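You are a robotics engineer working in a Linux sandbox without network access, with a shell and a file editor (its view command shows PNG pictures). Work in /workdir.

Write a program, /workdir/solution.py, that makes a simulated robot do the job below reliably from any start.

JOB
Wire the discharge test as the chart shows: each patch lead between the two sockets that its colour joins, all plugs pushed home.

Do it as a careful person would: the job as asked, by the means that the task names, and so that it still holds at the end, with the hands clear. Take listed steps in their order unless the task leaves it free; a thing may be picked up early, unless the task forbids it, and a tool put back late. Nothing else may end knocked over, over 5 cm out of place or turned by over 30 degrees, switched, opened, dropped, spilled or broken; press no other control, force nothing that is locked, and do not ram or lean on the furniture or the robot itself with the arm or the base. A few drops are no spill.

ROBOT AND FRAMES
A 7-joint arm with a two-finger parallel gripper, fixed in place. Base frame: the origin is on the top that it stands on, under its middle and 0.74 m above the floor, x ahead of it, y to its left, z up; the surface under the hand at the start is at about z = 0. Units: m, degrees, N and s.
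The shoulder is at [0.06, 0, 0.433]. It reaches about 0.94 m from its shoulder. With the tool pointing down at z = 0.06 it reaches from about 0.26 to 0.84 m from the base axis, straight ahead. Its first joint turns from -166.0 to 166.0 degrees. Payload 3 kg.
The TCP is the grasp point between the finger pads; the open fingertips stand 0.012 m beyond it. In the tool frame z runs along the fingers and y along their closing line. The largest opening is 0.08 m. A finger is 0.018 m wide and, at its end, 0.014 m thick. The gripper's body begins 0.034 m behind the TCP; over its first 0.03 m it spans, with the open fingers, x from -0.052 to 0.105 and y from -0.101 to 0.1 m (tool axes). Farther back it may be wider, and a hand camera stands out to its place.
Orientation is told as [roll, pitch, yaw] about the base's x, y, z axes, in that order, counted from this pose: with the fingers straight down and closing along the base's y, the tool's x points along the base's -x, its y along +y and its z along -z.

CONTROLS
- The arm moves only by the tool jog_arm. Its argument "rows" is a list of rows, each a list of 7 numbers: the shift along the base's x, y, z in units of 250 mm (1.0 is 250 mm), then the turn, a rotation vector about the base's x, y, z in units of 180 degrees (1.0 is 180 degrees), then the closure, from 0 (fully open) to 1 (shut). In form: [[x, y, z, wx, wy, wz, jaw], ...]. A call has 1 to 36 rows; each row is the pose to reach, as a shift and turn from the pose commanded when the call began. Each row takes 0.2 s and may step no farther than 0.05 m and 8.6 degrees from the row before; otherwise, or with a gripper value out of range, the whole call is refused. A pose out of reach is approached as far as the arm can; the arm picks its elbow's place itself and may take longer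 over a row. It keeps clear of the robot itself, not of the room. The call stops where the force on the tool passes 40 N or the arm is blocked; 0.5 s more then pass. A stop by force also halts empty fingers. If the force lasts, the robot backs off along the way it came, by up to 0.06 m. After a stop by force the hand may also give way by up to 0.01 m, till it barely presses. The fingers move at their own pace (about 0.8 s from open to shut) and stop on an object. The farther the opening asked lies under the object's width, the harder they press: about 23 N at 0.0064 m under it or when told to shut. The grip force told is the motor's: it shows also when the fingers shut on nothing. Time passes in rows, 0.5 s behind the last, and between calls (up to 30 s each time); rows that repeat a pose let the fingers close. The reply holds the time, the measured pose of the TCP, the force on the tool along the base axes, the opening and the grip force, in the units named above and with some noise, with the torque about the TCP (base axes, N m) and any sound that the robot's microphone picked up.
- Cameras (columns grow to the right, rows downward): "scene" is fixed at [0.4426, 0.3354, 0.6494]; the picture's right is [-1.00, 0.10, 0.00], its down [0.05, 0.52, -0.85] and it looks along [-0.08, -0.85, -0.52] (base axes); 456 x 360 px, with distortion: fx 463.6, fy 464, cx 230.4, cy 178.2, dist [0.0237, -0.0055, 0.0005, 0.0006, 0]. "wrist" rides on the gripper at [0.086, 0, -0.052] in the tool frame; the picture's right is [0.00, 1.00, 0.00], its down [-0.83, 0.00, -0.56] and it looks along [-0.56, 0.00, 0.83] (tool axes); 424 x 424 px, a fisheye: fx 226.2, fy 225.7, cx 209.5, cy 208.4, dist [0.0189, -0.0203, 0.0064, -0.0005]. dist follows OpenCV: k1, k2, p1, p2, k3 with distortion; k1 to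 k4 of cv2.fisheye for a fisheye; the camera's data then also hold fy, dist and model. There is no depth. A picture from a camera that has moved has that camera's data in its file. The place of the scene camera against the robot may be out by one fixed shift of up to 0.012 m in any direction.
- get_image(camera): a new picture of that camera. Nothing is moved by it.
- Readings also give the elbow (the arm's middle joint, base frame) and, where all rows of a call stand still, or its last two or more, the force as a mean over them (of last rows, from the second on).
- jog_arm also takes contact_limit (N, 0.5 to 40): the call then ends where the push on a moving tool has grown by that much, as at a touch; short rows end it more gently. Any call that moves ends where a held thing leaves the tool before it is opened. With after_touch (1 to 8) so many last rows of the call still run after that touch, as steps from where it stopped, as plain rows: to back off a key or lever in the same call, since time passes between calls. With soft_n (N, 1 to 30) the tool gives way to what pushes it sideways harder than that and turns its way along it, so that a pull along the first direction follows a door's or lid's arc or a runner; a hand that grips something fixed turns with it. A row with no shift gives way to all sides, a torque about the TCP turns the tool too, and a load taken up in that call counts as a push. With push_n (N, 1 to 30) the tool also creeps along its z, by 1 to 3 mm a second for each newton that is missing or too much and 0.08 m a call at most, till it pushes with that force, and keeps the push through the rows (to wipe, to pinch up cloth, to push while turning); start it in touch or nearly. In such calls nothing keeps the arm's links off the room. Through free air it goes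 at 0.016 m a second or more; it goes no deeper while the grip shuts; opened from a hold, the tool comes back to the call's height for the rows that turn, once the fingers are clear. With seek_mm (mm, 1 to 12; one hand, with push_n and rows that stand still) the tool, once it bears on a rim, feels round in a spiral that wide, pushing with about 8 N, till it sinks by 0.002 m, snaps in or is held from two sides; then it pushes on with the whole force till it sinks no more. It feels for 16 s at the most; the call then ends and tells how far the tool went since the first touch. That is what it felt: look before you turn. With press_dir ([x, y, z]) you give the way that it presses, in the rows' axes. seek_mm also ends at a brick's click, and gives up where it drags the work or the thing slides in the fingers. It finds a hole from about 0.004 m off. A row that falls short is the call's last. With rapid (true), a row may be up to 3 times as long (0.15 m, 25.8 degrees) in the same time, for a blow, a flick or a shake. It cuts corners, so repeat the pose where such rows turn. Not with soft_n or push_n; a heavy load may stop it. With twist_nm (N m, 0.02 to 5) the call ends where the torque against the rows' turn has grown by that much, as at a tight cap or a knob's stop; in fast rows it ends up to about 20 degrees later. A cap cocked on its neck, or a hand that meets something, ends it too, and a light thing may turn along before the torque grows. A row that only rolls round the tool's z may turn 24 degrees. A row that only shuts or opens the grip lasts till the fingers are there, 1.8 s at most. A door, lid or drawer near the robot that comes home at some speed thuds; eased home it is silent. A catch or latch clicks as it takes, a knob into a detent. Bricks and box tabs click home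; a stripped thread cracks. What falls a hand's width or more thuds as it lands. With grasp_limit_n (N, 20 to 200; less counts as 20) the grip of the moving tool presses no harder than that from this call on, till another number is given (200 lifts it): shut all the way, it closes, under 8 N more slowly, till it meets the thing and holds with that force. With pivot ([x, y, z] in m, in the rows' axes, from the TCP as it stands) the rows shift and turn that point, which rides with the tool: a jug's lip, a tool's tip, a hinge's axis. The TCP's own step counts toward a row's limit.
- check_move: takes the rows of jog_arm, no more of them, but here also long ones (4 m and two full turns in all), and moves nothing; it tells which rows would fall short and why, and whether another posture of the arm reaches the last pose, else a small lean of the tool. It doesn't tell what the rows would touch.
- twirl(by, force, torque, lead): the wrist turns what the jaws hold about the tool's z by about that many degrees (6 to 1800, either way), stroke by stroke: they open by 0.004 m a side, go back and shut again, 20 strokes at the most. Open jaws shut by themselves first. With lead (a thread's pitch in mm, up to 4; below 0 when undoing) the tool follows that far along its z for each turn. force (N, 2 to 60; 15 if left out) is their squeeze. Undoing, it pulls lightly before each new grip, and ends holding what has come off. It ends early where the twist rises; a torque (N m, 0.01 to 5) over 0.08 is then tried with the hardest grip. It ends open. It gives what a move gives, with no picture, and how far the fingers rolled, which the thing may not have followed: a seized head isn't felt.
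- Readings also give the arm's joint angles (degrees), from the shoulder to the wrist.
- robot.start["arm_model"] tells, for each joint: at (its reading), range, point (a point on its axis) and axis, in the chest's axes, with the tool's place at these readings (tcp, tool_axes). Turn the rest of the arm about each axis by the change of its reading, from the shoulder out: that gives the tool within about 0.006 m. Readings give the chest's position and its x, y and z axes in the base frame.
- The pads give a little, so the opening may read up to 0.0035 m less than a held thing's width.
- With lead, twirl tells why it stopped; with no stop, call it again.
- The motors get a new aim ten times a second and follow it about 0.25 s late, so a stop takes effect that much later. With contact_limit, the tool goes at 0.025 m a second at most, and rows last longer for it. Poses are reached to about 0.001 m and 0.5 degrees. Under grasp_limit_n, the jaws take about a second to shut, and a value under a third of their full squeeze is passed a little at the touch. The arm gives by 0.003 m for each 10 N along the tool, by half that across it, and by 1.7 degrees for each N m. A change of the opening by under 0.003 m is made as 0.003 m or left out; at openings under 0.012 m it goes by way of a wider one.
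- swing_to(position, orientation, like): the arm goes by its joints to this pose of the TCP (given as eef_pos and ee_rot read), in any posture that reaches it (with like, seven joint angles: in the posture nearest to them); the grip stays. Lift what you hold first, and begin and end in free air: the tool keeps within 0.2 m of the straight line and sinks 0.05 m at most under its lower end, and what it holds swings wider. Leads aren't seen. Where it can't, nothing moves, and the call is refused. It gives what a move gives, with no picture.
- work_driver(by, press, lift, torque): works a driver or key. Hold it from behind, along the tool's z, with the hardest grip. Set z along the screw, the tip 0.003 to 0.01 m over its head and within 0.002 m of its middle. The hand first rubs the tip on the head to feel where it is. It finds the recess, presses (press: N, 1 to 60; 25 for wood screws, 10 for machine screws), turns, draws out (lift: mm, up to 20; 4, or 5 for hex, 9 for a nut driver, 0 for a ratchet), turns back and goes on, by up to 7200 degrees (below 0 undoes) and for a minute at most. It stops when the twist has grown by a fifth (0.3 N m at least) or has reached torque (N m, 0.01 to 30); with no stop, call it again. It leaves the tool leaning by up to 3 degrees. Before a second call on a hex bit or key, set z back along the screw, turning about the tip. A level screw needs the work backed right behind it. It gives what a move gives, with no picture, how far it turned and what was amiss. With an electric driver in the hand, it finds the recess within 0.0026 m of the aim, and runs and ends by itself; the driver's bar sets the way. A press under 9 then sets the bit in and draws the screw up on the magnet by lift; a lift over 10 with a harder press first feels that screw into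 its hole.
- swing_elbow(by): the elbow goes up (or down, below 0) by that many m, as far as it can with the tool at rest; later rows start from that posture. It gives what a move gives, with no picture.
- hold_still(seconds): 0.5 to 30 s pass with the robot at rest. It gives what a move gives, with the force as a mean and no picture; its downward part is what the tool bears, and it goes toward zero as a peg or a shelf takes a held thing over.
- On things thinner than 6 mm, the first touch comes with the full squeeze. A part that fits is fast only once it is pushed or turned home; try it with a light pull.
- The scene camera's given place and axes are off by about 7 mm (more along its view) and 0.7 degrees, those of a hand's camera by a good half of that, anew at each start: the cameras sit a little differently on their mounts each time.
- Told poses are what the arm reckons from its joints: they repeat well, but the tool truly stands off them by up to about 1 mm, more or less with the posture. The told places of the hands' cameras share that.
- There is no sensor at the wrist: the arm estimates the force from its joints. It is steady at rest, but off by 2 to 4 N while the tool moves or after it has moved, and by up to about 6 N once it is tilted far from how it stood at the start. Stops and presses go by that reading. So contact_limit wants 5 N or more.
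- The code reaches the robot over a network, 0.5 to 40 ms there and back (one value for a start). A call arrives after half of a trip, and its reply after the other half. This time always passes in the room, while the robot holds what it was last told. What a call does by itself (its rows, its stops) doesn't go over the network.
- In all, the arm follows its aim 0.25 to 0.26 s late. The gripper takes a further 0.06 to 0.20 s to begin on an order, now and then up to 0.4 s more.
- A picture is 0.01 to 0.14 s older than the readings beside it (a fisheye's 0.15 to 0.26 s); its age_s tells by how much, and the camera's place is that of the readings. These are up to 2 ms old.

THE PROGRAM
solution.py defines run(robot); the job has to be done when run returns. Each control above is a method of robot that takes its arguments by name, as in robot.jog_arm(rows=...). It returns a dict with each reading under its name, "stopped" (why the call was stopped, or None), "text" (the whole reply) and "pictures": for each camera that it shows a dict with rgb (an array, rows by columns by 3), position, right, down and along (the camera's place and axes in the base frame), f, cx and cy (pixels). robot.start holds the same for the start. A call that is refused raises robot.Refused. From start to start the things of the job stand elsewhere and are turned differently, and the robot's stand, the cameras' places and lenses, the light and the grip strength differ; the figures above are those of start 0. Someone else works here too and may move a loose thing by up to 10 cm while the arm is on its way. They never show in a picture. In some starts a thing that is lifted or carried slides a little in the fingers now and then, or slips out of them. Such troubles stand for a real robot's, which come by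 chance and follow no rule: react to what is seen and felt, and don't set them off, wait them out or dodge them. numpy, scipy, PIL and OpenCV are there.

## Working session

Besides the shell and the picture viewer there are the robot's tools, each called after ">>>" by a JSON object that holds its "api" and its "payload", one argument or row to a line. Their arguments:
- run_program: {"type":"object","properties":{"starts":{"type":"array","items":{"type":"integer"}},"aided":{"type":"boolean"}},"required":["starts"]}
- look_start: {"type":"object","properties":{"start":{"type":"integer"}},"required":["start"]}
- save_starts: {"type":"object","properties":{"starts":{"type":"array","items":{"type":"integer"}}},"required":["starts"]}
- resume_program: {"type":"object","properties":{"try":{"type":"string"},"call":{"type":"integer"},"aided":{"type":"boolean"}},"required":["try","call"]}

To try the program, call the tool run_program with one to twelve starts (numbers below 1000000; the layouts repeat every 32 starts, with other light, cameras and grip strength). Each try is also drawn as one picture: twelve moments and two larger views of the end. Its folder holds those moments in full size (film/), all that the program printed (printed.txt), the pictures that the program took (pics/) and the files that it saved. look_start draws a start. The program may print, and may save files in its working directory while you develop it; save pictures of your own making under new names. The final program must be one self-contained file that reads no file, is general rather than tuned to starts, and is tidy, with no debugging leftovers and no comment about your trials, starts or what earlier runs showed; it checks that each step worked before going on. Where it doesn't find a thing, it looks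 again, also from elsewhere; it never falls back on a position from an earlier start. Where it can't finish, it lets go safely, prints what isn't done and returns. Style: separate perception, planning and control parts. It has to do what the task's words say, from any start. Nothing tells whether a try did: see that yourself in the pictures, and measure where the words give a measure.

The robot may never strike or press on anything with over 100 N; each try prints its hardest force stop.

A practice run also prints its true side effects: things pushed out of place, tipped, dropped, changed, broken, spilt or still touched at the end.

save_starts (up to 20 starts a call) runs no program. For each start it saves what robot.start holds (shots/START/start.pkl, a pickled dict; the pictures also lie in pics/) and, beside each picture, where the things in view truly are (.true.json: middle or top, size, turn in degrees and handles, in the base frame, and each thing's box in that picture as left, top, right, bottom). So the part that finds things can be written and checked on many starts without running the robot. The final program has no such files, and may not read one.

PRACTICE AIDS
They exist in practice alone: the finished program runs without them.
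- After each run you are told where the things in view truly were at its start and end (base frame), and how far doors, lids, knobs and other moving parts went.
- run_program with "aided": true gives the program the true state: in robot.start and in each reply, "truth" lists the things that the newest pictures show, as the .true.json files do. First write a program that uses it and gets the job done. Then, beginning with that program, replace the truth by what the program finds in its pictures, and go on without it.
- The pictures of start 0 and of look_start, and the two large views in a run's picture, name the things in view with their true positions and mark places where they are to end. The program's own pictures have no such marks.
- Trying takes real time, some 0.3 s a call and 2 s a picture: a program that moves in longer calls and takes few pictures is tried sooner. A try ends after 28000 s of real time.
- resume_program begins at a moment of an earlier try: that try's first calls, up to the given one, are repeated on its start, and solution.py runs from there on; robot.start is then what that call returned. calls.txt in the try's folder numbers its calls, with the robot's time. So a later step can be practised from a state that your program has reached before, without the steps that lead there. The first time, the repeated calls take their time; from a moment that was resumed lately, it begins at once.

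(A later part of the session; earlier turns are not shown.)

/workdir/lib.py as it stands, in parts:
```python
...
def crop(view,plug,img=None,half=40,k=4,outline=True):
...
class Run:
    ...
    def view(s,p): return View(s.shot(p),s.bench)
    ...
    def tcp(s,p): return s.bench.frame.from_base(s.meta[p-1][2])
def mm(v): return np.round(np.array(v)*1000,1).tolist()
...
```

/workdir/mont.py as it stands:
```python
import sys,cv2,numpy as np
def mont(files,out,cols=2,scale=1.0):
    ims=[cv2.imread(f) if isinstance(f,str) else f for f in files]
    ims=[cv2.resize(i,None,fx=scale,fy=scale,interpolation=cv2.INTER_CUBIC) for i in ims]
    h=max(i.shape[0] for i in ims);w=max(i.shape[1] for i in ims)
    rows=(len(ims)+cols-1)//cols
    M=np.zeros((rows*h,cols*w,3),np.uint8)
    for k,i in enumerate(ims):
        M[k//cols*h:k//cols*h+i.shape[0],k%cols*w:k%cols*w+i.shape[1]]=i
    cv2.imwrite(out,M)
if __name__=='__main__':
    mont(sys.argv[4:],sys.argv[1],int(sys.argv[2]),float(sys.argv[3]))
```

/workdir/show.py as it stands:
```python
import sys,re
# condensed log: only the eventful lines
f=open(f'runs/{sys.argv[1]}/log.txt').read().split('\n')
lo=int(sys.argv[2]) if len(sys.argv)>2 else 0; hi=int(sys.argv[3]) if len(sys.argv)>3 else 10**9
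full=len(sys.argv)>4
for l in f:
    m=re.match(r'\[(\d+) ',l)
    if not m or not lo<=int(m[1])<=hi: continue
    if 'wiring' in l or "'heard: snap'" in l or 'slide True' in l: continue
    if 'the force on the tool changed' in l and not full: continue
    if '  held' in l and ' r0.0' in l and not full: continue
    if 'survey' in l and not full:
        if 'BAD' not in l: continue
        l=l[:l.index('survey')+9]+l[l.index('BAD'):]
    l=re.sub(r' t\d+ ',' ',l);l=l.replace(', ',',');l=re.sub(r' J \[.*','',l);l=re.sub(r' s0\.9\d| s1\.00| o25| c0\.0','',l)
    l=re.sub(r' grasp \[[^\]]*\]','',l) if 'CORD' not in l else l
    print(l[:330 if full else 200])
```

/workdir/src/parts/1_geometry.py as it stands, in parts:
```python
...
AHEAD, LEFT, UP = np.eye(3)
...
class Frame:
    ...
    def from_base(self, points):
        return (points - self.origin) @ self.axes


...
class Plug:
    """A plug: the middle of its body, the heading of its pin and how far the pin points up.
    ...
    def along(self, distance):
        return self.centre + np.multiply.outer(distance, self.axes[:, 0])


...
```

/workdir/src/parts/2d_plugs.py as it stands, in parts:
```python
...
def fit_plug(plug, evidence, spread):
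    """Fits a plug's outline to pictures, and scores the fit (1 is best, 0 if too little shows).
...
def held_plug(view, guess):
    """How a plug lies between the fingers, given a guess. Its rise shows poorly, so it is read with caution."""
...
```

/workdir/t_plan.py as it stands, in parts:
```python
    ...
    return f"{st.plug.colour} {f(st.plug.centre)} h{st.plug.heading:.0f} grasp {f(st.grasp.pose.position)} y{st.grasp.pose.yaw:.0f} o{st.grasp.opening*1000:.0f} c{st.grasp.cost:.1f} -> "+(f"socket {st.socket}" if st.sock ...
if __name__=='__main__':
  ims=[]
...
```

>>> {"api": "run_program", "payload": {
  "starts": [2,15,0,1,5,7],
  "aided": true
}}

```text
start 2: the program ran to its end; ended at 1173 s after 786 calls; force stops 0; side effects: none; picture: runs/023_start2/film.png
truly, at the start (base frame, m): red patch lead middle [0.248, 0.531, 0.005]; red banana plug middle [0.307, 0.443, 0.007], turned -163.0 degrees; red banana plug middle [0.243, 0.43, 0.007], turned -164.0 degrees; yellow patch lead middle [0.346, 0.624, 0.006]; yellow banana plug middle [0.444, 0.591, 0.007], turned -127.0 degrees; yellow banana plug middle [0.405, 0.54, 0.007], turned -126.0 degrees; blue patch lead middle [0.288, 0.464, 0.003]; blue banana plug middle [0.385, 0.432, 0.007], turned -125.0 degrees; blue banana plug middle [0.349, 0.38, 0.007], turned -126.0 degrees; black patch lead middle [0.251, 0.542, 0.003]; black banana plug middle [0.11, 0.28, 0.007], turned -149.0 degrees; black banana plug middle [0.548, 0.541, 0.007], turned -150.0 degrees
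truly, at the end (base frame, m): red patch lead middle [0.48, 0.547, 0.021]; red banana plug middle [0.569, 0.502, 0.036], turned -135.0 degrees; red banana plug middle [0.524, 0.456, 0.036], turned -135.0 degrees; yellow patch lead middle [0.395, 0.461, 0.039]; yellow banana plug middle [0.481, 0.413, 0.036], turned 61.0 degrees; yellow banana plug middle [0.435, 0.367, 0.036], turned 41.0 degrees; blue patch lead middle [0.301, 0.37, 0.024]; blue banana plug middle [0.393, 0.325, 0.036], turned -135.0 degrees; blue banana plug middle [0.347, 0.279, 0.036], turned -135.0 degrees; black patch lead middle [0.405, 0.504, 0.011]; black banana plug middle [0.304, 0.237, 0.036], turned -135.0 degrees; black banana plug middle [0.612, 0.544, 0.036], turned -135.0 degrees; wiring chart middle [0.597, 0.183, 0.133], turned -138.0 degrees
All leads are wired as the chart shows. steps 24 setbacks 1 t 1173 cpu 73

start 15: the program ran to its end; ended at 707 s after 474 calls; force stops 0; side effects: none; picture: runs/023_start15/film.png
truly, at the start (base frame, m): red patch lead middle [0.209, 0.442, 0.004]; red banana plug middle [0.306, 0.406, 0.007], turned -129.0 degrees; red banana plug middle [0.266, 0.356, 0.007], turned -130.0 degrees; yellow patch lead middle [0.406, 0.494, 0.005]; yellow banana plug middle [0.497, 0.445, 0.007], turned -136.0 degrees; yellow banana plug middle [0.451, 0.401, 0.007], turned -136.0 degrees; blue patch lead middle [0.261, 0.329, 0.007]; blue banana plug middle [0.356, 0.293, 0.007], turned -128.0 degrees; blue banana plug middle [0.317, 0.243, 0.007], turned -128.0 degrees; black patch lead middle [0.353, 0.455, 0.002]; black banana plug middle [0.253, 0.174, 0.007], turned -141.0 degrees; black banana plug middle [0.649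, 0.495, 0.007], turned -141.0 degrees; wiring chart middle [0.595, 0.118, 0.133], turned -132.0 degrees
truly, at the end (base frame, m): red patch lead middle [0.444, 0.441, 0.022]; red banana plug middle [0.534, 0.396, 0.036], turned -135.0 degrees; red banana plug middle [0.488, 0.35, 0.036], turned -135.0 degrees; yellow patch lead middle [0.355, 0.353, 0.022]; yellow banana plug middle [0.446, 0.307, 0.036], turned -135.0 degrees; yellow banana plug middle [0.4, 0.261, 0.036], turned -135.0 degrees; blue patch lead middle [0.267, 0.264, 0.029]; blue banana plug middle [0.357, 0.219, 0.036], turned -135.0 degrees; blue banana plug middle [0.311, 0.173, 0.036], turned -135.0 degrees; black patch lead middle [0.321, 0.429, 0.01]; black banana plug middle [0.269, 0.131, 0.036], turned -135.0 degrees; black banana plug middle [0.577, 0.438, 0.036], turned -135.0 degrees; wiring chart middle [0.595, 0.118, 0.133], turned -132.0 degrees
All leads are wired as the chart shows. steps 15 setbacks 0 t 707 cpu 43

start 0: the program ran to its end; ended at 736 s after 479 calls; force stops 0; side effects: none; picture: runs/023_start0/film.png
truly, at the start (base frame, m): red patch lead middle [0.294, -0.288, 0.003]; red banana plug middle [0.21, -0.348, 0.007], turned 107.0 degrees; red banana plug middle [0.191, -0.287, 0.007], turned 107.0 degrees; yellow patch lead middle [0.519, -0.354, 0.004]; yellow banana plug middle [0.462, -0.449, 0.007], turned 138.0 degrees; yellow banana plug middle [0.434, -0.391, 0.007], turned 136.0 degrees; blue patch lead middle [0.415, -0.335, 0.006]; blue banana plug middle [0.345, -0.402, 0.007], turned 112.0 degrees; blue banana plug middle [0.306, -0.346, 0.007], turned 109.0 degrees; black patch lead middle [0.396, -0.343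, 0.002]; black banana plug middle [0.106, -0.27, 0.007], turned 134.0 degrees; black banana plug middle [0.462, -0.635, 0.007], turned 134.0 degrees; wiring chart middle [0.041, -0.587, 0.133], turned 131.0 degrees
truly, at the end (base frame, m): red patch lead middle [0.407, -0.48, 0.022]; red banana plug middle [0.36, -0.57, 0.036], turned 135.0 degrees; red banana plug middle [0.314, -0.524, 0.036], turned 135.0 degrees; yellow patch lead middle [0.317, -0.39, 0.023]; yellow banana plug middle [0.272, -0.481, 0.036], turned 135.0 degrees; yellow banana plug middle [0.226, -0.435, 0.036], turned 135.0 degrees; blue patch lead middle [0.23, -0.302, 0.023]; blue banana plug middle [0.184, -0.393, 0.036], turned 135.0 degrees; blue banana plug middle [0.138, -0.347, 0.036], turned 135.0 degrees; black patch lead middle [0.381, -0.352, 0.01]; black banana plug middle [0.095, -0.304, 0.036], turned 135.0 degrees; black banana plug middle [0.403, -0.612, 0.036], turned 135.0 degrees; wiring chart middle [0.041, -0.587, 0.133], turned 131.0 degrees
All leads are wired as the chart shows. steps 16 setbacks 0 t 736 cpu 43

start 1: the program ran to its end; ended at 794 s after 513 calls; force stops 0; side effects: none; picture: runs/023_start1/film.png
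truly, at the start (base frame, m): red patch lead middle [0.232, 0.326, 0.005]; red banana plug middle [0.312, 0.26, 0.007], turned -147.0 degrees; red banana plug middle [0.258, 0.227, 0.007], turned -148.0 degrees; yellow patch lead middle [0.456, 0.436, 0.003]; yellow banana plug middle [0.536, 0.372, 0.007], turned -146.0 degrees; yellow banana plug middle [0.483, 0.337, 0.007], turned -146.0 degrees; blue patch lead middle [0.311, 0.358, 0.006]; blue banana plug middle [0.411, 0.327, 0.007], turned -124.0 degrees; blue banana plug middle [0.37, 0.276, 0.007], turned -124.0 degrees; black patch lead middle [0.289, 0.302, 0.002]; black banana plug middle [0.27, 0.004, 0.007], turned -125.0 degrees; black banana plug middle [0.562, 0.422, 0.007], turned -125.0 degrees; wiring chart middle [0.596, 0.035, 0.133], turned -132.0 degrees
truly, at the end (base frame, m): red patch lead middle [0.478, 0.405, 0.023]; red banana plug middle [0.57, 0.36, 0.036], turned -135.0 degrees; red banana plug middle [0.524, 0.314, 0.036], turned -135.0 degrees; yellow patch lead middle [0.393, 0.319, 0.019]; yellow banana plug middle [0.481, 0.272, 0.036], turned -135.0 degrees; yellow banana plug middle [0.435, 0.226, 0.036], turned -135.0 degrees; blue patch lead middle [0.305, 0.231, 0.02]; blue banana plug middle [0.393, 0.184, 0.036], turned -135.0 degrees; blue banana plug middle [0.347, 0.138, 0.036], turned -135.0 degrees; black patch lead middle [0.353, 0.392, 0.01]; black banana plug middle [0.304, 0.095, 0.036], turned -135.0 degrees; black banana plug middle [0.612, 0.403, 0.036], turned -135.0 degrees; wiring chart middle [0.596, 0.035, 0.133], turned -132.0 degrees
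All leads are wired as the chart shows. steps 17 setbacks 0 t 794 cpu 45

start 5: the program ran to its end; ended at 713 s after 459 calls; force stops 0; side effects: none; picture: runs/023_start5/film.png
truly, at the start (base frame, m): red patch lead middle [0.212, 0.38, 0.003]; red banana plug middle [0.296, 0.32, 0.007], turned -144.0 degrees; red banana plug middle [0.244, 0.282, 0.007], turned -144.0 degrees; yellow patch lead middle [0.408, 0.534, 0.003]; yellow banana plug middle [0.511, 0.531, 0.007], turned -110.0 degrees; yellow banana plug middle [0.49, 0.471, 0.007], turned -110.0 degrees; blue patch lead middle [0.304, 0.397, 0.003]; blue banana plug middle [0.401, 0.364, 0.007], turned -127.0 degrees; blue banana plug middle [0.363, 0.312, 0.007], turned -127.0 degrees; black patch lead middle [0.329, 0.545, 0.002]; black banana plug middle [0.185, 0.284, 0.007], turned -150.0 degrees; black banana plug middle [0.627, 0.538, 0.007], turned -150.0 degrees; wiring chart middle [0.621, 0.162, 0.133], turned -136.0 degrees
truly, at the end (base frame, m): red patch lead middle [0.478, 0.476, 0.022]; red banana plug middle [0.569, 0.431, 0.036], turned -135.0 degrees; red banana plug middle [0.524, 0.385, 0.036], turned -135.0 degrees; yellow patch lead middle [0.39, 0.388, 0.023]; yellow banana plug middle [0.481, 0.343, 0.036], turned -135.0 degrees; yellow banana plug middle [0.435, 0.297, 0.036], turned -135.0 degrees; blue patch lead middle [0.302, 0.3, 0.023]; blue banana plug middle [0.393, 0.254, 0.036], turned -135.0 degrees; blue banana plug middle [0.347, 0.208, 0.036], turned -135.0 degrees; black patch lead middle [0.348, 0.458, 0.01]; black banana plug middle [0.304, 0.166, 0.036], turned -135.0 degrees; black banana plug middle [0.612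, 0.474, 0.036], turned -135.0 degrees; wiring chart middle [0.621, 0.162, 0.133], turned -136.0 degrees
All leads are wired as the chart shows. steps 17 setbacks 0 t 713 cpu 44

start 7: the program ran to its end; ended at 814 s after 530 calls; force stops 0; side effects: none; picture: runs/023_start7/film.png
truly, at the start (base frame, m): red patch lead middle [0.39, -0.002, 0.003]; red banana plug middle [0.411, -0.103, 0.007], turned 173.0 degrees; red banana plug middle [0.347, -0.096, 0.007], turned 173.0 degrees; yellow patch lead middle [0.714, 0.036, 0.003]; yellow banana plug middle [0.761, -0.056, 0.007], turned -171.0 degrees; yellow banana plug middle [0.698, -0.066, 0.007], turned -171.0 degrees; blue patch lead middle [0.583, 0.025, 0.003]; blue banana plug middle [0.622, -0.07, 0.007], turned -175.0 degrees; blue banana plug middle [0.559, -0.076, 0.007], turned -175.0 degrees; black patch lead middle [0.569, 0.092, 0.002]; black banana plug middle [0.308, -0.053, 0.007], turned 178.0 degrees; black banana plug middle [0.818, -0.074, 0.007], turned 178.0 degrees; wiring chart middle [0.591, -0.405, 0.133], turned -180.0 degrees
truly, at the end (base frame, m): red patch lead middle [0.674, -0.052, 0.022]; red banana plug middle [0.707, -0.148, 0.036], turned 180.0 degrees; red banana plug middle [0.642, -0.148, 0.036], turned -180.0 degrees; yellow patch lead middle [0.55, -0.052, 0.023]; yellow banana plug middle [0.582, -0.148, 0.036], turned -180.0 degrees; yellow banana plug middle [0.517, -0.148, 0.036], turned -180.0 degrees; blue patch lead middle [0.425, -0.052, 0.022]; blue banana plug middle [0.457, -0.148, 0.036], turned -180.0 degrees; blue banana plug middle [0.392, -0.148, 0.036], turned -180.0 degrees; black patch lead middle [0.559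, 0.033, 0.01]; black banana plug middle [0.332, -0.148, 0.036], turned 180.0 degrees; black banana plug middle [0.767, -0.148, 0.036], turned 180.0 degrees; wiring chart middle [0.591, -0.405, 0.133], turned -180.0 degrees
All leads are wired as the chart shows. steps 20 setbacks 1 t 814 cpu 50
```

```bash
cd /workdir; python3 show.py 023_start2; echo; python3 show.py 023_start7 | grep -v STEP; ls runs/023_start2/film
```

```text
[34 p12] rolls [0,0,0,0,0,0,0,0]
[40 p15] STEP yel[-159,67,7]h9r2 y9 -> [-192,0] y0 cost 2.8
[59 p19] survey 3 BAD bla[-295,-37,1]h-115r2s0.82 true bla[-185,-320,7]h-14
[59 p19] STEP yel[-166,126,7]h23 s0.89 y23 -> [-242,62] y0 cost 1.8
[78 p23] survey 3 BAD bla[-295,-37,2]h-118r-2s0.83 true bla[-185,-320,7]h-14
[78 p23] STEP bla[-57,173,6]h-14 y-14 -> socket 0 cost 1.0
[101 p25]   press True [-17.4 219.   45.3] [-1. -1. -1.] 0.0122 32 [(-24,6),(-23,7),(-23,9),(-22,12),(-21,15),(-17,10),(-17,1)]
[109 p28] STEP red[-159,-65,8]h-28 y-28 c0.2 -> [-107,31] y0 cost 7.7
[140 p38] STEP red[-173,-134,7]h-49 y-39 o28 c0.3 -> [-192,-31] y0 cost 5.7
[159 p42] survey 3 BAD red[-180,-10,12]h-31r-7s0.86 true red[-178,-8,7]h-44r8
[159 p42] STEP blu[-86,-86,7]h9 y9 -> socket 6 cost 2.2
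[181 p44]   press True [ -17.9 -156.6   45.2] [ 0.  3. -2.] 0.0122 32 [(-43,0),(-23,5),(-23,8),(-22,11),(-18,9),(-18,12),(-18,0)]
[189 p47] survey 3 BAD red[-180,-10,12]h-31r-7s0.85 true red[-178,-8,7]h-44r8 bla[-260,-35,5]h73r-4s0.63 true bla[-185,-320,7]h-16
[189 p47] STEP blu[-92,-29,7]h45r2 y45 -> socket 5 cost 1.0
[211 p49]   press False [-22.6 -91.5  44.3] [ 3.  3. -5.] 0.0122 32 [(-43,1),(-24,7),(-24,9),(-24,11),(-23,16),(-23,17),(-23,-3)]
[230 p49]   press True [-41.1 -92.5  45. ] [ 0. -1.  1.] 0.0084 0 [(-46,10),(-45,13),(-41,7),(-41,11),(-40,15),(-40,20),(-41,0)]
[239 p52] survey 3 BAD red[-180,-10,11]h-31r-7s0.87 true red[-178,-8,7]h-44r8
[239 p52] STEP red[-109,49,8]h23 y23 -> [-162,156] y0 cost 3.5
[258 p56] survey 3 BAD red[-171,7,12]h-49r-14s0.99 true red[-160,9,3]h-127r17 red[-149,164,11]h43r-10s0.99 true red[-151,164,3]h44r14 yel[-195,69,9]h12s0.69 true yel[-196,69,7]h11r-4 yel[-217,81,7]h-1
[258 p56] STEP red[-171,7,12]h-49r-14 y-39 o28 c0.3 -> [-82,94] y0 cost 1.1
[277 p60] survey 3 BAD red[-80,100,11]h-6r-9s0.98 true red[-81,103,7]h-13r9 yel[-164,71,9]h-147s0.73 true yel[-155,79,7]h46
[277 p60] STEP bla[-185,-321,5]h-40r4 y-60 o32 c0.5 -> socket 7 cost 1.5
[304 p62]   press True [ -16.2 -216.3   45.1] [ 0. -2. -5.] 0.0122 32 [(-23,5),(-22,8),(-21,12),(-20,14),(-16,9),(-16,14),(-16,0)]
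[312 p65] survey 3 BAD red[-80,100,11]h-6r-9s0.98 true red[-81,103,7]h-12r8
[312 p65] STEP yel[-154,80,8]h47 s0.84 grasp [-207,75] y19 o16 c0.5 -> [-285,-3] y19 CORD cost 6.0
[317 p66]   table [-207.    75.3   12.3] [ 1. -0.  0.]
[331 p69] STEP yel[-155,79,8]h45 s0.89 y45 c1.4 -> [-107,-31] y0 cost 4.7
[350 p73] survey 3 BAD red[-87,68,11]h88s0.99 true red[-76,78,8]h174r-15
[350 p73] STEP red[-42,-62,15]h47r-20 grasp [-132,-57] y50 o16 c1.2 -> [-277,-18] y50 CORD cost 10.6
[355 p74]   table [-131.9  -57.3   12.4] [ 2. -2.  2.]
[369 p77] STEP red[-161,-49,7]h30 y30 -> [-107,-31] y0 cost 4.5
[388 p81] STEP red[-109,-35,7]h22 y22 -> [-107,0] y0 cost 3.9
[407 p85] STEP red[-111,59,7]h41 y41 -> socket 1 cost 2.7
[429 p87]   press False [-21.9 158.9  45. ] [ 0. -1. -1.] 0.0122 32 [(-42,-1),(-24,6),(-23,9),(-23,11),(-22,14),(-22,15),(-22,1)]
[448 p87]   press True [-40.7 158.2  45.2] [-2. -1. -1.] 0.0084 1 [(-45,7),(-45,10),(-45,13),(-41,10),(-41,14),(-40,17),(-41,2)]
[457 p90] STEP red[-102,17,8]h-39 y-39 -> socket 2 cost 1.0
[479 p92]   press False [-21.3  93.7  45.7] [ 0.  0. -3.] 0.0122 32 [(-43,-1),(-24,4),(-23,7),(-22,9),(-22,12),(-21,13),(-21,0)]
[498 p92]   press True [-40.7  92.5  44.5] [ 1. -1. -0.] 0.0084 0 [(-45,8),(-45,12),(-45,15),(-40,11),(-40,14),(-40,17),(-41,0)]
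[507 p95] STEP yel[-224,50,7]h12 s0.89 y12 -> [-162,-31] y0 cost 3.5
[526 p99] survey 3 BAD yel[-261,68,7]h86s0.88 true yel[-250,77,7]h172
[526 p99] STEP yel[-261,68,7]h86 s0.88 y86 c0.2 -> socket 3 cost 2.4
[548 p101]   press False [-22.8  33.4  44.5] [ 4.  3. -6.] 0.0122 32 [(-43,0),(-25,6),(-25,10),(-24,12),(-23,14),(-23,16),(-23,-3)]
[566 p101]   press True [-41.9  32.7  44.9] [ 1. -2.  0.] 0.0084 0 [(-46,7),(-46,10),(-45,12),(-41,8),(-41,11),(-40,15),(-42,-1)]
[575 p104] survey 3 BAD yel[-121,-13,17]h-121r-15s0.95 true yel[-121,-11,5]h-121r20
[575 p104] STEP yel[-121,-13,17]h-121r-15 y59 c0.2 -> [-130,-31] y180 cost 3.5
[596 p108] survey 3 BAD yel[-104,-40,10]h-21r-8s0.96 true yel[-104,-48,8]h36r-9
[596 p108] STEP yel[-104,-40,10]h-21r-8 y-21 c0.2 -> socket 4 cost 1.2
[605 p110]   held [ 2.3 -0.8 -4.5] r-1.6 h0.8 guess [ 2.3  0.  -6.2] true [ 11.7 -10.8  -8.4] -9 93
[612 p110]   slide False [ 3.2 -0.1  0.9] [-21.  -2.   0.] roll-0 pitch-2
[615 p111]   held [ 2.3 -1.  -5.7] r-2.5 h0.7 guess [ 2.3  0.  -6.2] true [ 10.7 -10.6 -10.4] -11 91
[620 p111]    ! ['stopped in row 2: it sank and bears again,or is held from two sides; '] [-31,-32,51] [-0. -1.  0.] 0.0124
[620 p111]   feel False [ 8.  -0.4  8.4] [-0. -1.  0.] roll-0 pitch-3
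[623 p112]   held [ 2.3 -1.  -5.6] r-2.7 h0.9 guess [ 2.3  0.  -6.2] true [  9.6 -10.4 -10.9] -13 88
[628 p112]    ! ['stopped in row 2: it sank and bears again,or is held from two sides; '] [-31,-32,51] [ 0. -2. -0.] 0.0124
[628 p112]   feel False [ 7.8 -0.2  8.9] [ 0. -2. -0.] roll-0 pitch-3
[629 p112] PRINT Setback: the plug didn't go in
[645 p116] gaps {0: 0.5,1: -0.4,2: 0.7,3: 0.4,5: -0.7,6: -0.1,7: -0.1}
[651 p119] survey 3 BAD yel[-104,-31,11]h-11r-8s0.96 true yel[-104,-39,8]h41r-10
[651 p119] STEP yel[-104,-31,11]h-11r-8 y-11 c0.9 -> socket 4 cost 1.9
[660 p121]   held [ 1.9 -0.9 -5.7] r-3.0 h0.7 guess [ 1.9  0.  -6.3] true [ 12.  -10.8  -9.4] -9 95
[666 p121]   slide False [ 2.5 -0.5  0.3] [-13.  -3.   1.] roll-0 pitch-3
[669 p122]   held [ 1.9 -1.2 -5.5] r-2.6 h0.7 guess [ 1.9  0.  -6.3] true [ 11.  -10.8  -9.2] -9 93
[674 p122]    ! ['stopped in row 2: it sank and bears again,or is held from two sides; '] [-31,-31,48] [ 0. -2.  0.] 0.0124
[674 p122]   feel True [ 7.5 -0.   5.8] [ 0. -2.  0.] roll-0 pitch-3
[680 p122]   press False [-29.8 -31.3  47.9] [-2. -2. -1.] 0.0124 32 [(-31,2),(-31,6),(-31,10),(-30,14),(-30,19),(-30,21),(-30,4)]
[699 p122]   press False [-30.4 -32.9  44. ] [ 1. -2.  0.] 0.0086 0 [(-41,1),(-39,1),(-36,0),(-34,0),(-32,-1),(-30,0),(-30,0)]
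[710 p126] gaps {0: -0.1,1: 0.2,2: 0.4,3: -0.0,5: -0.0,6: -0.3,7: 0.0}
[716 p129] STEP yel[-34,-18,9]h20 grasp [-69,-33] y21 o16 c0.3 -> [-119,-33] y21 CORD cost 3.5
[721 p130]   table [-69.  -32.5  12.3] [ 1. -2.  1.]
[734 p133] STEP yel[-84,-23,8]h6 y6 -> socket 4 cost 1.0
[743 p135]   held [ 1.7 -0.8 -8.3] r0.1 h1.1 guess [ 1.7  0.  -8.9] true [-1.   3.5 -8. ] 1 -21
[756 p135]   press False [-20.6 -31.3  44.8] [-1. -0. -1.] 0.0122 32 [(-42,1),(-23,3),(-22,6),(-22,8),(-21,13),(-21,15),(-21,1)]
[774 p135]   press True [-40.5 -32.3  44.7] [-0. -1.  0.] 0.0084 0 [(-45,5),(-45,9),(-45,14),(-40,9),(-40,13),(-40,17),(-41,0)]
[785 p139] gaps {0: 0.7,1: 0.1,2: 0.2,3: 0.3,4: 0.3,5: -0.0,6: -1.0,7: -0.1}
[786 p139] PRINT All leads are wired as the chart shows.
[786 p139] truth red[-18,159,36]h0 red[-17,94,36]h0 yel[3,36,36]h-164 yel[4,-32,36]h176 blu[-17,-91,36]h0 blu[-17,-156,36]h0 bla[-18,-216,36]h0 bla[-18,219,36]h0

[34 p12] rolls [0,0,0,0,0,0,0,0]
[139 p33]   press True [ -17.8 -216.2   45. ] [-6.  1.  3.] 0.0122 30 [(-24,7),(-23,11),(-22,15),(-18,8),(-18,14),(-18,18),(-18,3)]
[142 p33]    SWING [ 82.  32. -87. 135.  42.  52.  56.]
[195 p46]   held [  2.9  -0.8 -11.9] r4.1 h-0.3 guess [ 2.9  0.  -9.5] true [ -0.    0.2 -10.4] 5 0
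[208 p46]   press True [ -16.5 -156.9   47.2] [ 1. -2. -3.] 0.0122 30 [(-42,-1),(-23,7),(-22,10),(-21,11),(-20,15),(-16,9),(-17,-3)]
[225 p51]   held [ 1.7 -0.3 -7.6] r0.1 h1.0 guess [ 1.7  0.  -9. ] true [ 0.4  0.6 -8.7] 0 0
[238 p51]   press True [-17.7 -91.9  44.8] [-1. -1.  1.] 0.0122 30 [(-42,0),(-24,7),(-23,9),(-22,12),(-18,7),(-18,10),(-18,-1)]
[307 p64]   press True [-17.3 218.5  45.8] [-4. -4.  1.] 0.0122 30 [(-23,7),(-23,9),(-22,12),(-22,13),(-21,16),(-17,12),(-17,3)]
[324 p69]   held [ 2.  -0.4 -9. ] r0.5 h-1.1 guess [ 2.   0.  -9.7] true [-1.7  0.9 -9.8] 0 0
[337 p69]   press True [-16.7 -31.7  45.9] [-2. -2.  1.] 0.0122 30 [(-43,0),(-23,5),(-22,8),(-21,11),(-21,14),(-17,9),(-17,1)]
[354 p74]   held [ 2.  -0.3 -7.8] r0.2 h0.9 guess [ 2.   0.  -9.7] true [-0.   0.3 -9.8] -1 0
[367 p74]   press True [-18.1  33.3  45.7] [-4.  2.  4.] 0.0122 30 [(-42,1),(-24,9),(-23,11),(-23,14),(-18,8),(-18,13),(-18,3)]
[381 p78]    ! ['stopped in row 5: the held thing left the tool; the commanded pose is '] [-237,-34,78] [-1. -1.  1.] 0.0
[381 p78] PRINT Setback: the arm was stopped on its way
[455 p95]   held [ 1.9 -0.7 -9.3] r0.1 h-0.6 guess [ 1.9  0.  -9.4] true [-1.3  0.1 -8.9] 0 0
[468 p95]   press False [-20.5  93.5  45.2] [-2. -1.  1.] 0.0122 30 [(-43,1),(-23,3),(-22,5),(-22,7),(-21,10),(-20,13),(-20,-1)]
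[486 p95]   press True [-40.7  92.6  44.8] [-3.  0.  2.] 0.0083 0 [(-45,6),(-45,12),(-45,15),(-45,16),(-40,14),(-40,17),(-41,1)]
[504 p100]   held [ 2.5 -0.7 -8.4] r0.3 h1.2 guess [  2.5   0.  -10.1] true [ 0.3  0.5 -9.8] 0 0
[518 p100]   press True [-18.6 158.8  45.3] [-2.  1.  3.] 0.0122 30 [(-25,6),(-25,9),(-24,11),(-23,13),(-22,17),(-19,12),(-19,1)]
[528 p104] gaps {0: -0.4,1: 0.1,2: -0.1,3: -0.0,4: 0.0,5: 0.0,6: -0.6,7: -0.4}
[529 p104] PRINT All leads are wired as the chart shows.
[529 p104] truth red[-18,158,36]h0 red[-18,93,36]h0 yel[-18,33,36]h0 yel[-18,-32,36]h0 blu[-18,-92,36]h0 blu[-18,-157,36]h0 bla[-18,-217,36]h0 bla[-19,218,36]h0
00_0s.png
01_38s.png
02_82s.png
03_124s.png
04_185s.png
05_263s.png
06_407s.png
07_562s.png
08_730s.png
09_855s.png
10_1017s.png
11_1173s.png
```

View /workdir/runs/023_start2/film.png

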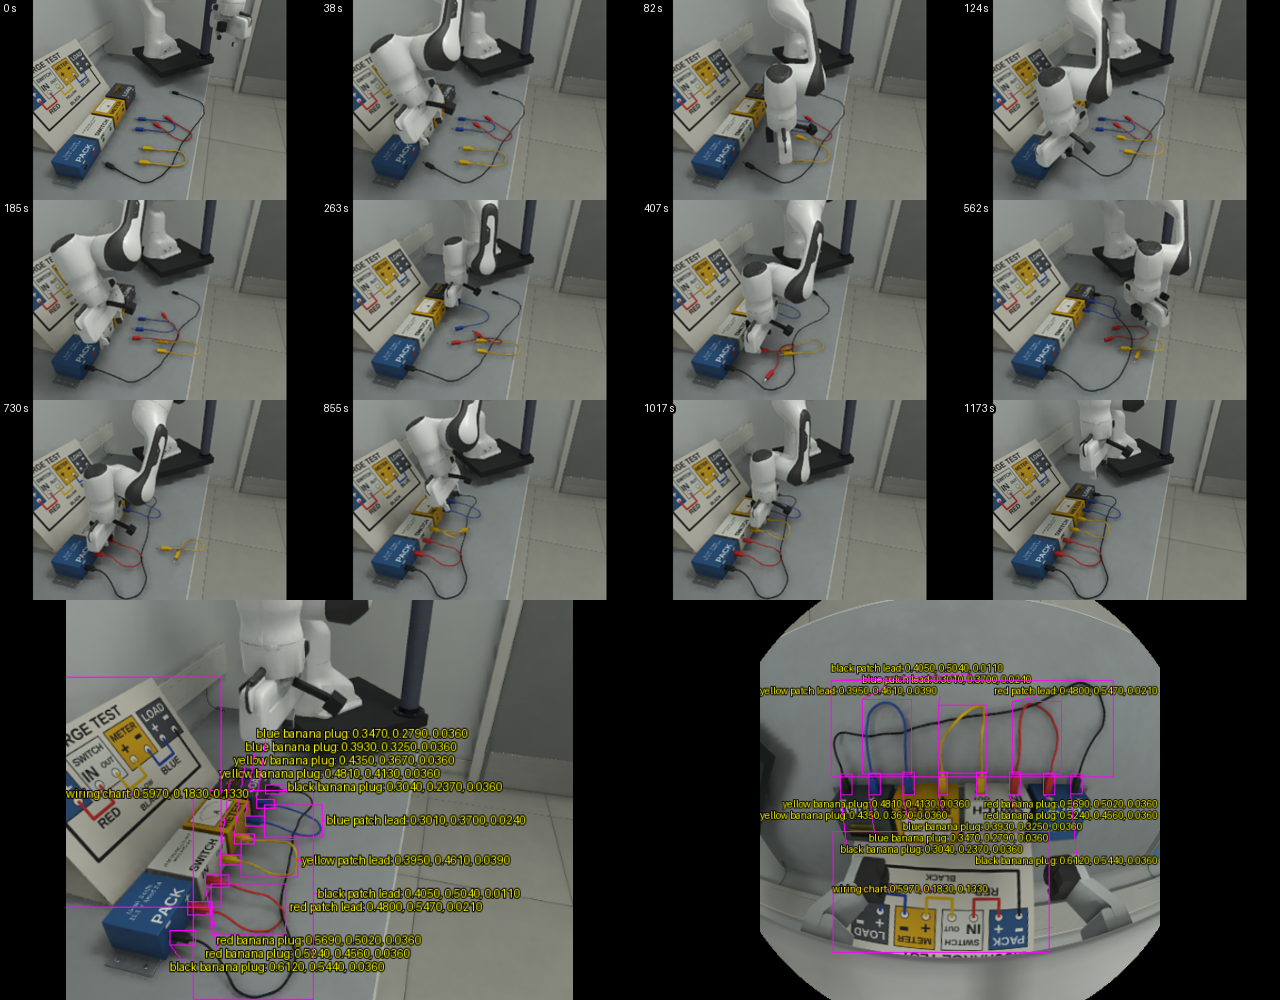

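```bash
cd /workdir; python3 - <<'E'
import re,glob,numpy as np
for f in sorted(glob.glob('runs/02[013]_*/log.txt')):
    L=open(f).read().split('\n');last=None;first=False
    for i,l in enumerate(L):
        m=re.search(r'STEP (\w+)\[(-?\d+), (-?\d+), (-?\d+)\]h(-?\d+)(?:r(-?\d+))?',l)
        if m: last=(m[1],int(m[4]),int(m[6] or 0));first=True
        m=re.search(r' p(\d+)\]   held \[(.*?)\] r(\S+) h(\S+) s(\S+) guess \[(.*?)\] true \[(.*?)\] (\S+) (\S+)',l)
        if m and first:
            first=False
            if abs(float(m[8]))>2 or abs(last[2])>3 or abs(float(m[3]))>2:
                print(f[5:-8],'p'+m[1],last,'held z',m[2].split()[2],'r',m[3],'s',m[5],'guess z',m[6].split()[2],'true z',m[7].split()[2],'r',m[8],'h',m[9],[x.split(']',1)[1][:14] for x in L[i+1:i+4] if 'slide' in x])
E
python3 - <<'E'
import pickle
b,meta,_=pickle.load(open('/workdir/runs/023_start2/meta.pkl','rb'))
print([x for x in meta[109][5] if 'yellow banana' in x['name']])
E
```

```text
020_start10 p47 ('blu', 8, -2) held z -9.4 r -5.7 s 0.92 guess z -9.4 true z -8.9 r -2 h 0 ['   slide True ']
020_start10 p61 ('yel', 9, 0) held z -9.1 r -5.3 s 0.95 guess z -9.8 true z -8.7 r -3 h 0 ['   slide True ']
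020_start10 p86 ('red', 8, 0) held z -10.1 r 0.0 s 0.99 guess z -10.3 true z -7.4 r -3 h 0 ['   slide True ']
020_start11 p47 ('blu', 7, 0) held z -9.3 r -5.1 s 0.93 guess z -8.6 true z -8.2 r -1 h 1 ['   slide False']
020_start11 p84 ('red', 14, -7) held z -20.1 r 0.0 s 0.81 guess z -9.4 true z -15. r 0 h 0 ['   slide False']
020_start11 p158 ('bla', 5, 0) held z -7.3 r -6.0 s 0.93 guess z -9.6 true z -9.3 r 0 h 0 ['   slide True ']
020_start15 p57 ('yel', 7, 0) held z -9.6 r 0.0 s 0.98 guess z -9.6 true z -8.6 r 6 h 0 ['   slide False']
020_start15 p73 ('red', 6, 0) held z -8.1 r 0.0 s 0.99 guess z -9.5 true z -8.8 r 5 h 0 ['   slide False']
020_start4 p17 ('bla', 6, 0) held z -9. r 0.0 s 0.93 guess z -9.5 true z -9.3 r 3 h 0 ['   slide True ']
020_start4 p30 ('blu', 8, 0) held z -10.5 r -4.8 s 0.92 guess z -8.9 true z -9.1 r 0 h 0 ['   slide False']
020_start8 p57 ('yel', 8, 0) held z -9.6 r 0.0 s 0.97 guess z -9.4 true z -9.2 r 4 h 0 ['   slide False']
021_start12 p92 ('red', 8, 0) held z -9.7 r 2.6 s 0.98 guess z -9.5 true z -7.8 r 4 h 0 ['   slide True ']
021_start13 p38 ('blu', 8, 0) held z -8. r 2.6 s 0.96 guess z -9. true z -7.9 r 1 h 0 ['   slide True ']
021_start2 p52 ('bla', 4, 0) held z -15.6 r 12.8 s 0.69 guess z -9.6 true z -9.3 r 0 h 1 []
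021_start2 p71 ('bla', 9, -4) held z -4.2 r 0.0 s 0.64 guess z -10.1 true z -6.3 r -16 h -11 ['   slide False']
021_start9 p43 ('blu', 8, 0) held z -12.5 r 9.1 s 0.98 guess z -9.1 true z -10.4 r 13 h 0 ['   slide True ']
021_start9 p88 ('red', 9, 0) held z -8.6 r 0.8 s 0.97 guess z -7.6 true z -9.4 r 3 h 0 ['   slide True ']
023_start1 p53 ('yel', 9, 0) held z -7.5 r 0.0 s 0.96 guess z -9.9 true z -9.6 r -3 h 0 ['   slide False']
023_start15 p29 ('bla', 6, 0) held z -9. r 0.3 s 0.97 guess z -9. true z -9.2 r 3 h 0 ['   slide True ']
023_start15 p42 ('red', 9, -2) held z -7.3 r -0.6 s 0.98 guess z -9.7 true z -9.1 r -5 h 0 ['   slide False']
023_start2 p62 ('bla', 5, 4) held z -9.7 r 0.0 s 0.99 guess z -9.3 true z -9.4 r 0 h 1 ['   slide True ']
023_start2 p101 ('yel', 7, 0) held z -9.5 r 0.0 s 0.94 guess z -9.8 true z -8.5 r -3 h 87 ['   slide True ']
023_start2 p110 ('yel', 10, -8) held z -4.5 r -1.6 s 0.95 guess z -6.2 true z -8.4 r -9 h 93 ['   slide False']
023_start2 p121 ('yel', 11, -8) held z -5.7 r -3.0 s 0.96 guess z -6.3 true z -9.4 r -9 h 95 ['   slide False']
023_start7 p46 ('blu', 8, 0) held z -11.9 r 4.1 s 0.94 guess z -9.5 true z -10.4 r 5 h 0 ['   slide True ']
[{'name': 'yellow banana plug', 'centre': [0.481, 0.413, 0.036], 'size': [0.013, 0.013, 0.05], 'yaw': 48.0, 'tilt': 90, 'foot_top_z': [0.029, 0.043]}, {'name': 'yellow banana plug', 'centre': [0.369, 0.431, 0.046], 'size': [0.013, 0.013, 0.05], 'yaw': -42.0, 'tilt': 81, 'foot_top_z': [0.036, 0.056]}]
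```

```bash
cd /workdir; cat > v/t1.py <<'E'
exec(open('lib.py').read())
for name,p,col,x,z,r in [('023_start2',110,'yellow',2.3,-6.2,-8),('023_start2',121,'yellow',1.9,-6.3,-8),('020_start11',84,'red',2,-9.4,-7),('021_start2',71,'black',2,-10.1,-4),('023_start2',62,'black',2,-9.3,4)]:
    R=Run(name);v=R.view(p);t=R.tcp(p)
    for rr in (0,r):
        q=held_plug(v,Plug(col,t+np.array([x,0,z])/1000,rise=rr));print(name,p,rr,mm(q.centre-t),round(q.rise,1),round(q.score,2),'tip',mm(q.along(.036)-t))
    tr=[x for x in R.meta[p-1][5] if x['name'].startswith(col+' ban')];c=min(tr,key=lambda x:np.linalg.norm(R.bench.frame.from_base(np.array(x['centre']))-t))
    ri=c['tilt']-90;print('  true tip',mm(R.bench.frame.from_base(np.array(c['centre']))-t+.0255*np.array([1,0,np.sin(np.radians(ri))])),ri)
R=Run('023_start2');ims=[]
for p in (110,121,135):
    v=R.view(p);t=R.tcp(p);q=held_plug(v,Plug('yellow',t+np.array([2,0,-6.3])/1000));ims+=[crop(v,q,half=55,k=3,outline=False),crop(v,q,half=55,k=3)]
mont(ims,'v/a.png',2,1)
E
python3 v/t1.py
```

```text
023_start2 110 0 [2.3, -0.8, -4.5] -1.6 0.95 tip [38.3, -0.3, -5.5]
023_start2 110 -8 [2.3, -0.8, -5.3] -5.3 0.95 tip [38.1, -0.2, -8.6]
  true tip [36.6, -0.3, -12.4] -9
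023_start2 121 0 [1.9, -0.9, -5.7] -3.0 0.96 tip [37.8, -0.5, -7.6]
023_start2 121 -8 [1.9, -0.9, -6.3] -5.6 0.96 tip [37.7, -0.3, -9.8]
  true tip [36.6, -0.3, -13.4] -9
020_start11 84 0 [2.0, 0.4, -19.8] 0.7 0.82 tip [38.0, -0.5, -19.3]
020_start11 84 -7 [2.0, 0.4, -19.7] 0.2 0.82 tip [38.0, -0.5, -19.6]
  true tip [32.6, 0.8, -15.0] 0
021_start2 71 0 [2.0, -0.3, -17.4] -1.5 0.57 tip [38.0, -1.6, -18.3]
021_start2 71 -4 [2.0, -0.3, -16.7] -5.2 0.58 tip [37.8, -1.6, -20.0]
  true tip [33.4, 0.3, -13.3] -16
023_start2 62 0 [2.0, -1.3, -9.9] 0.0 0.99 tip [38.0, -1.4, -9.9]
023_start2 62 4 [2.0, -1.3, -9.8] 0.1 0.99 tip [38.0, -1.4, -9.7]
  true tip [34.5, -0.2, -9.4] 0
```

View /workdir/v/a.png

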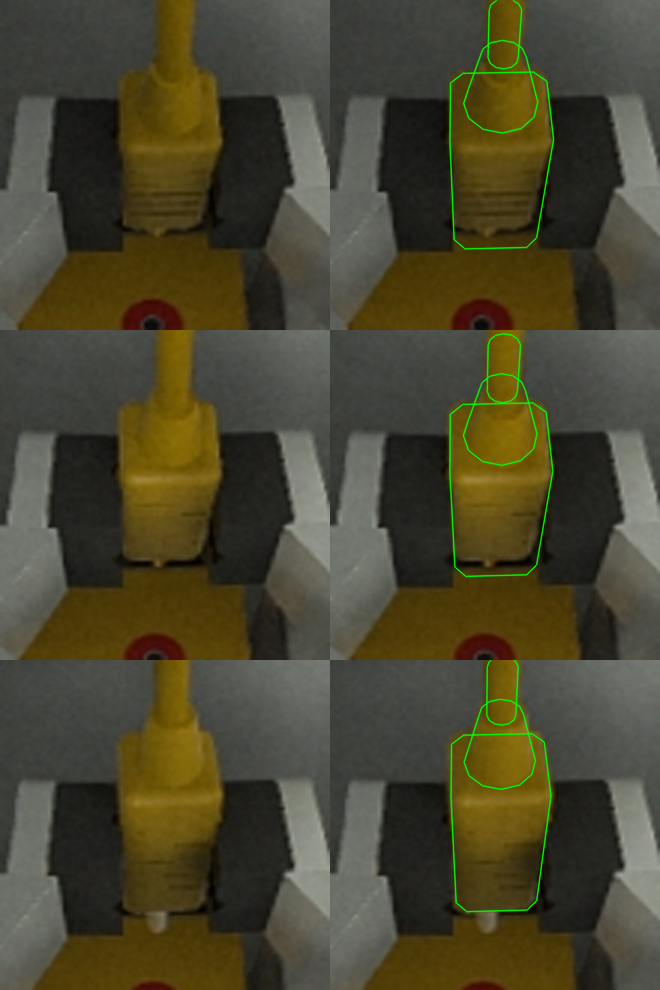

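```bash
cd /workdir; cat > v/t1.py <<'E'
exec(open('lib.py').read())
ims=[]
for name,p,col in [('023_start2',110,'yellow'),('023_start2',135,'yellow'),('020_start15',57,'yellow'),('020_start4',30,'blue'),('020_start11',47,'blue'),('020_start11',158,'black')]:
    R=Run(name);v=R.view(p);t=R.tcp(p);q=held_plug(v,Plug(col,t+np.array([2,0,-9])/1000))
    cnt=v.table if col=='black' else v.before_table
    ims+=[crop(v,q,half=55,k=2),crop(v,q,img=np.where(cnt,v.colours[col]*.7+.3,0),half=55,k=2)]
mont(ims,'v/a.png',4,1)
E
python3 v/t1.py
```

```text
(no output)
```

View /workdir/v/a.png

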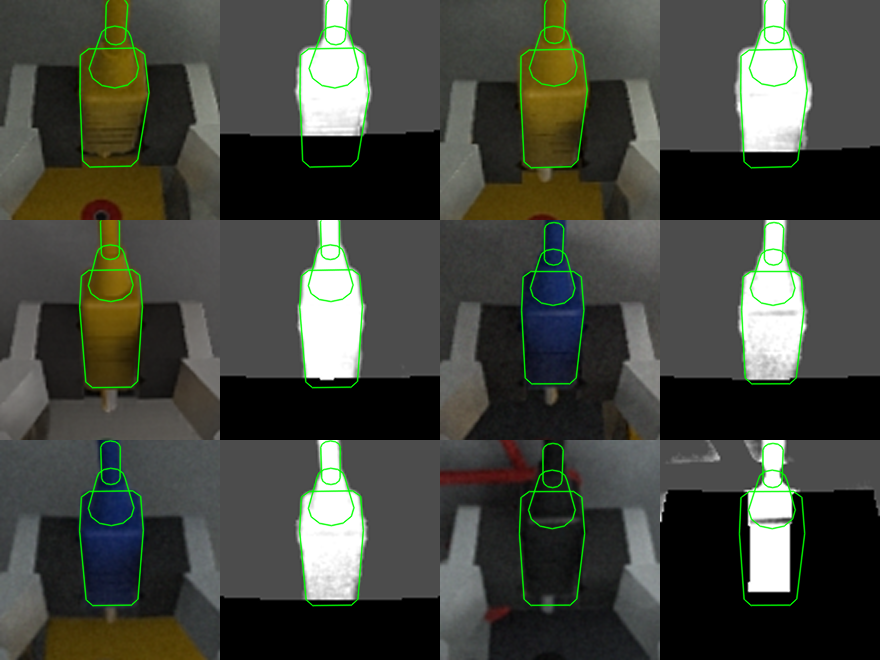

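```bash
cd /workdir; cat > v/t2.py <<'E'
exec(open('lib.py').read())
import re
from multiprocessing import Pool
def events(pat):
    out=[]
    for f in sorted(glob.glob(f'runs/{pat}/log.txt')):
        for l in open(f):
            m=re.search(r'STEP (\w+)\[.*socket (\d)',l)
            if m: col={'red':'red','yel':'yellow','blu':'blue','bla':'black'}[m[1]];so=int(m[2])
            m=re.search(r' p(\d+)\]   held .*guess \[(.*?)\]',l)
            if m: out.append((f[5:-8],int(m[1]),col,so,np.array(m[2].split(),float)/1000))
    return out
def truth_tip(R,p,col):
    t=R.tcp(p);tr=[x for x in R.meta[p-1][5] if x['name'].startswith(col+' ban')];c=min(tr,key=lambda x:np.linalg.norm(R.bench.frame.from_base(np.array(x['centre']))-t))
    ri=c['tilt']-90;return R.bench.frame.from_base(np.array(c['centre']))-t+.025*np.array([1,0,np.sin(np.radians(ri))]),ri
def one(e):
    name,p,col,so,g=e;R=Run(name);v=R.view(p);t=R.tcp(p);tt,ri=truth_tip(R,p,col);guess=Plug(col,t+g)
    q=held_plug(v,guess);res=[(q.along(.036)-t-tt)[2]*1000,q.rise-ri]
    ev=[(v,v.colours[col],np.ones_like(v.table))]
    for sp in [(0,.001,.002,1.5,5),(0.001,.001,.002,1.5,8)]:
        q=max([fit_plug(replace(guess,centre=guess.centre+s*UP),ev,sp) for s in (0,-.004,.004)],key=lambda f:f.score)
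        res+=[(q.along(.036)-t-tt)[2]*1000,q.rise-ri]
    return name,p,col,so,ri,np.round(res,1)
if __name__=='__main__':
    E=[e for e in events('02[013]_*') if (e[2],e[3]) in (('red',1),('red',2),('yellow',3),('blue',5),('blue',6))]
    out=Pool(8).map(one,E)
    for c in ('red','yellow','blue'):
        A=np.array([o[5] for o in out if o[2]==c]);print(c,len(A),'mean',A.mean(0).round(1),'sd',A.std(0).round(1))
    for o in out:
        if abs(o[4])>2 or abs(o[5][0])>2.5 or abs(o[5][2])>2.5: print(*o)
E
nproc; time python3 v/t2.py
```

```text
2
red 42 mean [-0.1  0.1 -1.3 -1.4 -1.1 -1.8] sd [1.8 1.5 1.2 1.2 1.  0.9]
yellow 21 mean [ 0.5  0.1 -0.8 -1.4 -0.7 -1.8] sd [1.2 1.4 0.8 0.5 0.8 0.8]
blue 42 mean [-0.2 -0.2 -1.2 -1.4 -1.1 -1.5] sd [1.  0.8 0.8 0.8 0.7 0.9]
020_start10 61 yellow 3 -3 [ 1.   1.9 -1.9 -1.7 -1.6 -2.2]
020_start10 86 red 1 3 [-2.8 -2.9 -0.8 -0.8 -0.4 -1.1]
020_start11 84 red 2 0 [-4.4  1.  -4.2  1.  -3.6 -1.8]
020_start11 85 red 2 0 [-5.5  0.  -5.6 -0.4 -5.  -2.4]
020_start11 86 red 2 -2 [-4.1  3.9 -4.1  3.7 -3.3  2.1]
020_start15 57 yellow 3 6 [ 0.8 -0.7 -0.1 -1.7  0.3 -1.9]
020_start15 58 yellow 3 6 [ 0.1 -1.8 -0.1 -2.1 -0.  -2. ]
020_start15 73 red 1 5 [ 0.1 -3.1  0.1 -3.1 -0.  -2.7]
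020_start15 74 red 1 4 [-0.4 -3.5  0.3 -2.7  0.4 -2.6]
020_start4 89 red 1 -1 [-0.9  0.9 -2.7 -1.5 -2.3 -2.3]
020_start6 80 red 1 -1 [-0.3  1.  -2.7 -1.9 -2.5 -2.1]
021_start12 92 red 2 4 [-1.3 -0.5 -1.4 -0.8 -1.  -1.4]
021_start14 39 blue 5 0 [-1.3  0.  -2.7 -1.4 -2.9 -1.4]
021_start2 47 blue 6 0 [-2.7  0.4 -2.7  0.2 -2.2 -0.9]
021_start9 43 blue 6 13 [-2.  -3.9 -0.1 -1.7  0.1 -1.2]
021_start9 88 red 2 3 [-0.  -2.2 -0.5 -2.7 -0.3 -3. ]
023_start0 43 blue 5 0 [-0.5  0.  -3.  -3.  -2.9 -3.1]
023_start0 84 red 1 0 [-1.   0.  -3.  -2.4 -2.6 -2.9]
023_start1 53 yellow 3 -3 [ 3.4  3.  -0.7 -1.8 -0.4 -2.2]
023_start1 54 yellow 3 -3 [ 3.1  3.  -0.8 -1.5 -0.5 -1.9]
023_start15 42 red 1 -5 [ 3.6  4.4 -0.5 -0.6 -0.3 -0.9]
023_start15 43 red 1 -5 [ 2.6  3.3 -0.9 -0.9 -0.7 -1.2]
023_start2 101 yellow 3 3 [-1.2 -3.   0.3 -1.   0.1 -0.5]
023_start7 46 blue 6 5 [-1.1 -0.9 -0.4 -0.1 -0.  -0.4]
real	1m40.397s
user	3m17.247s
sys	0m1.941s
```

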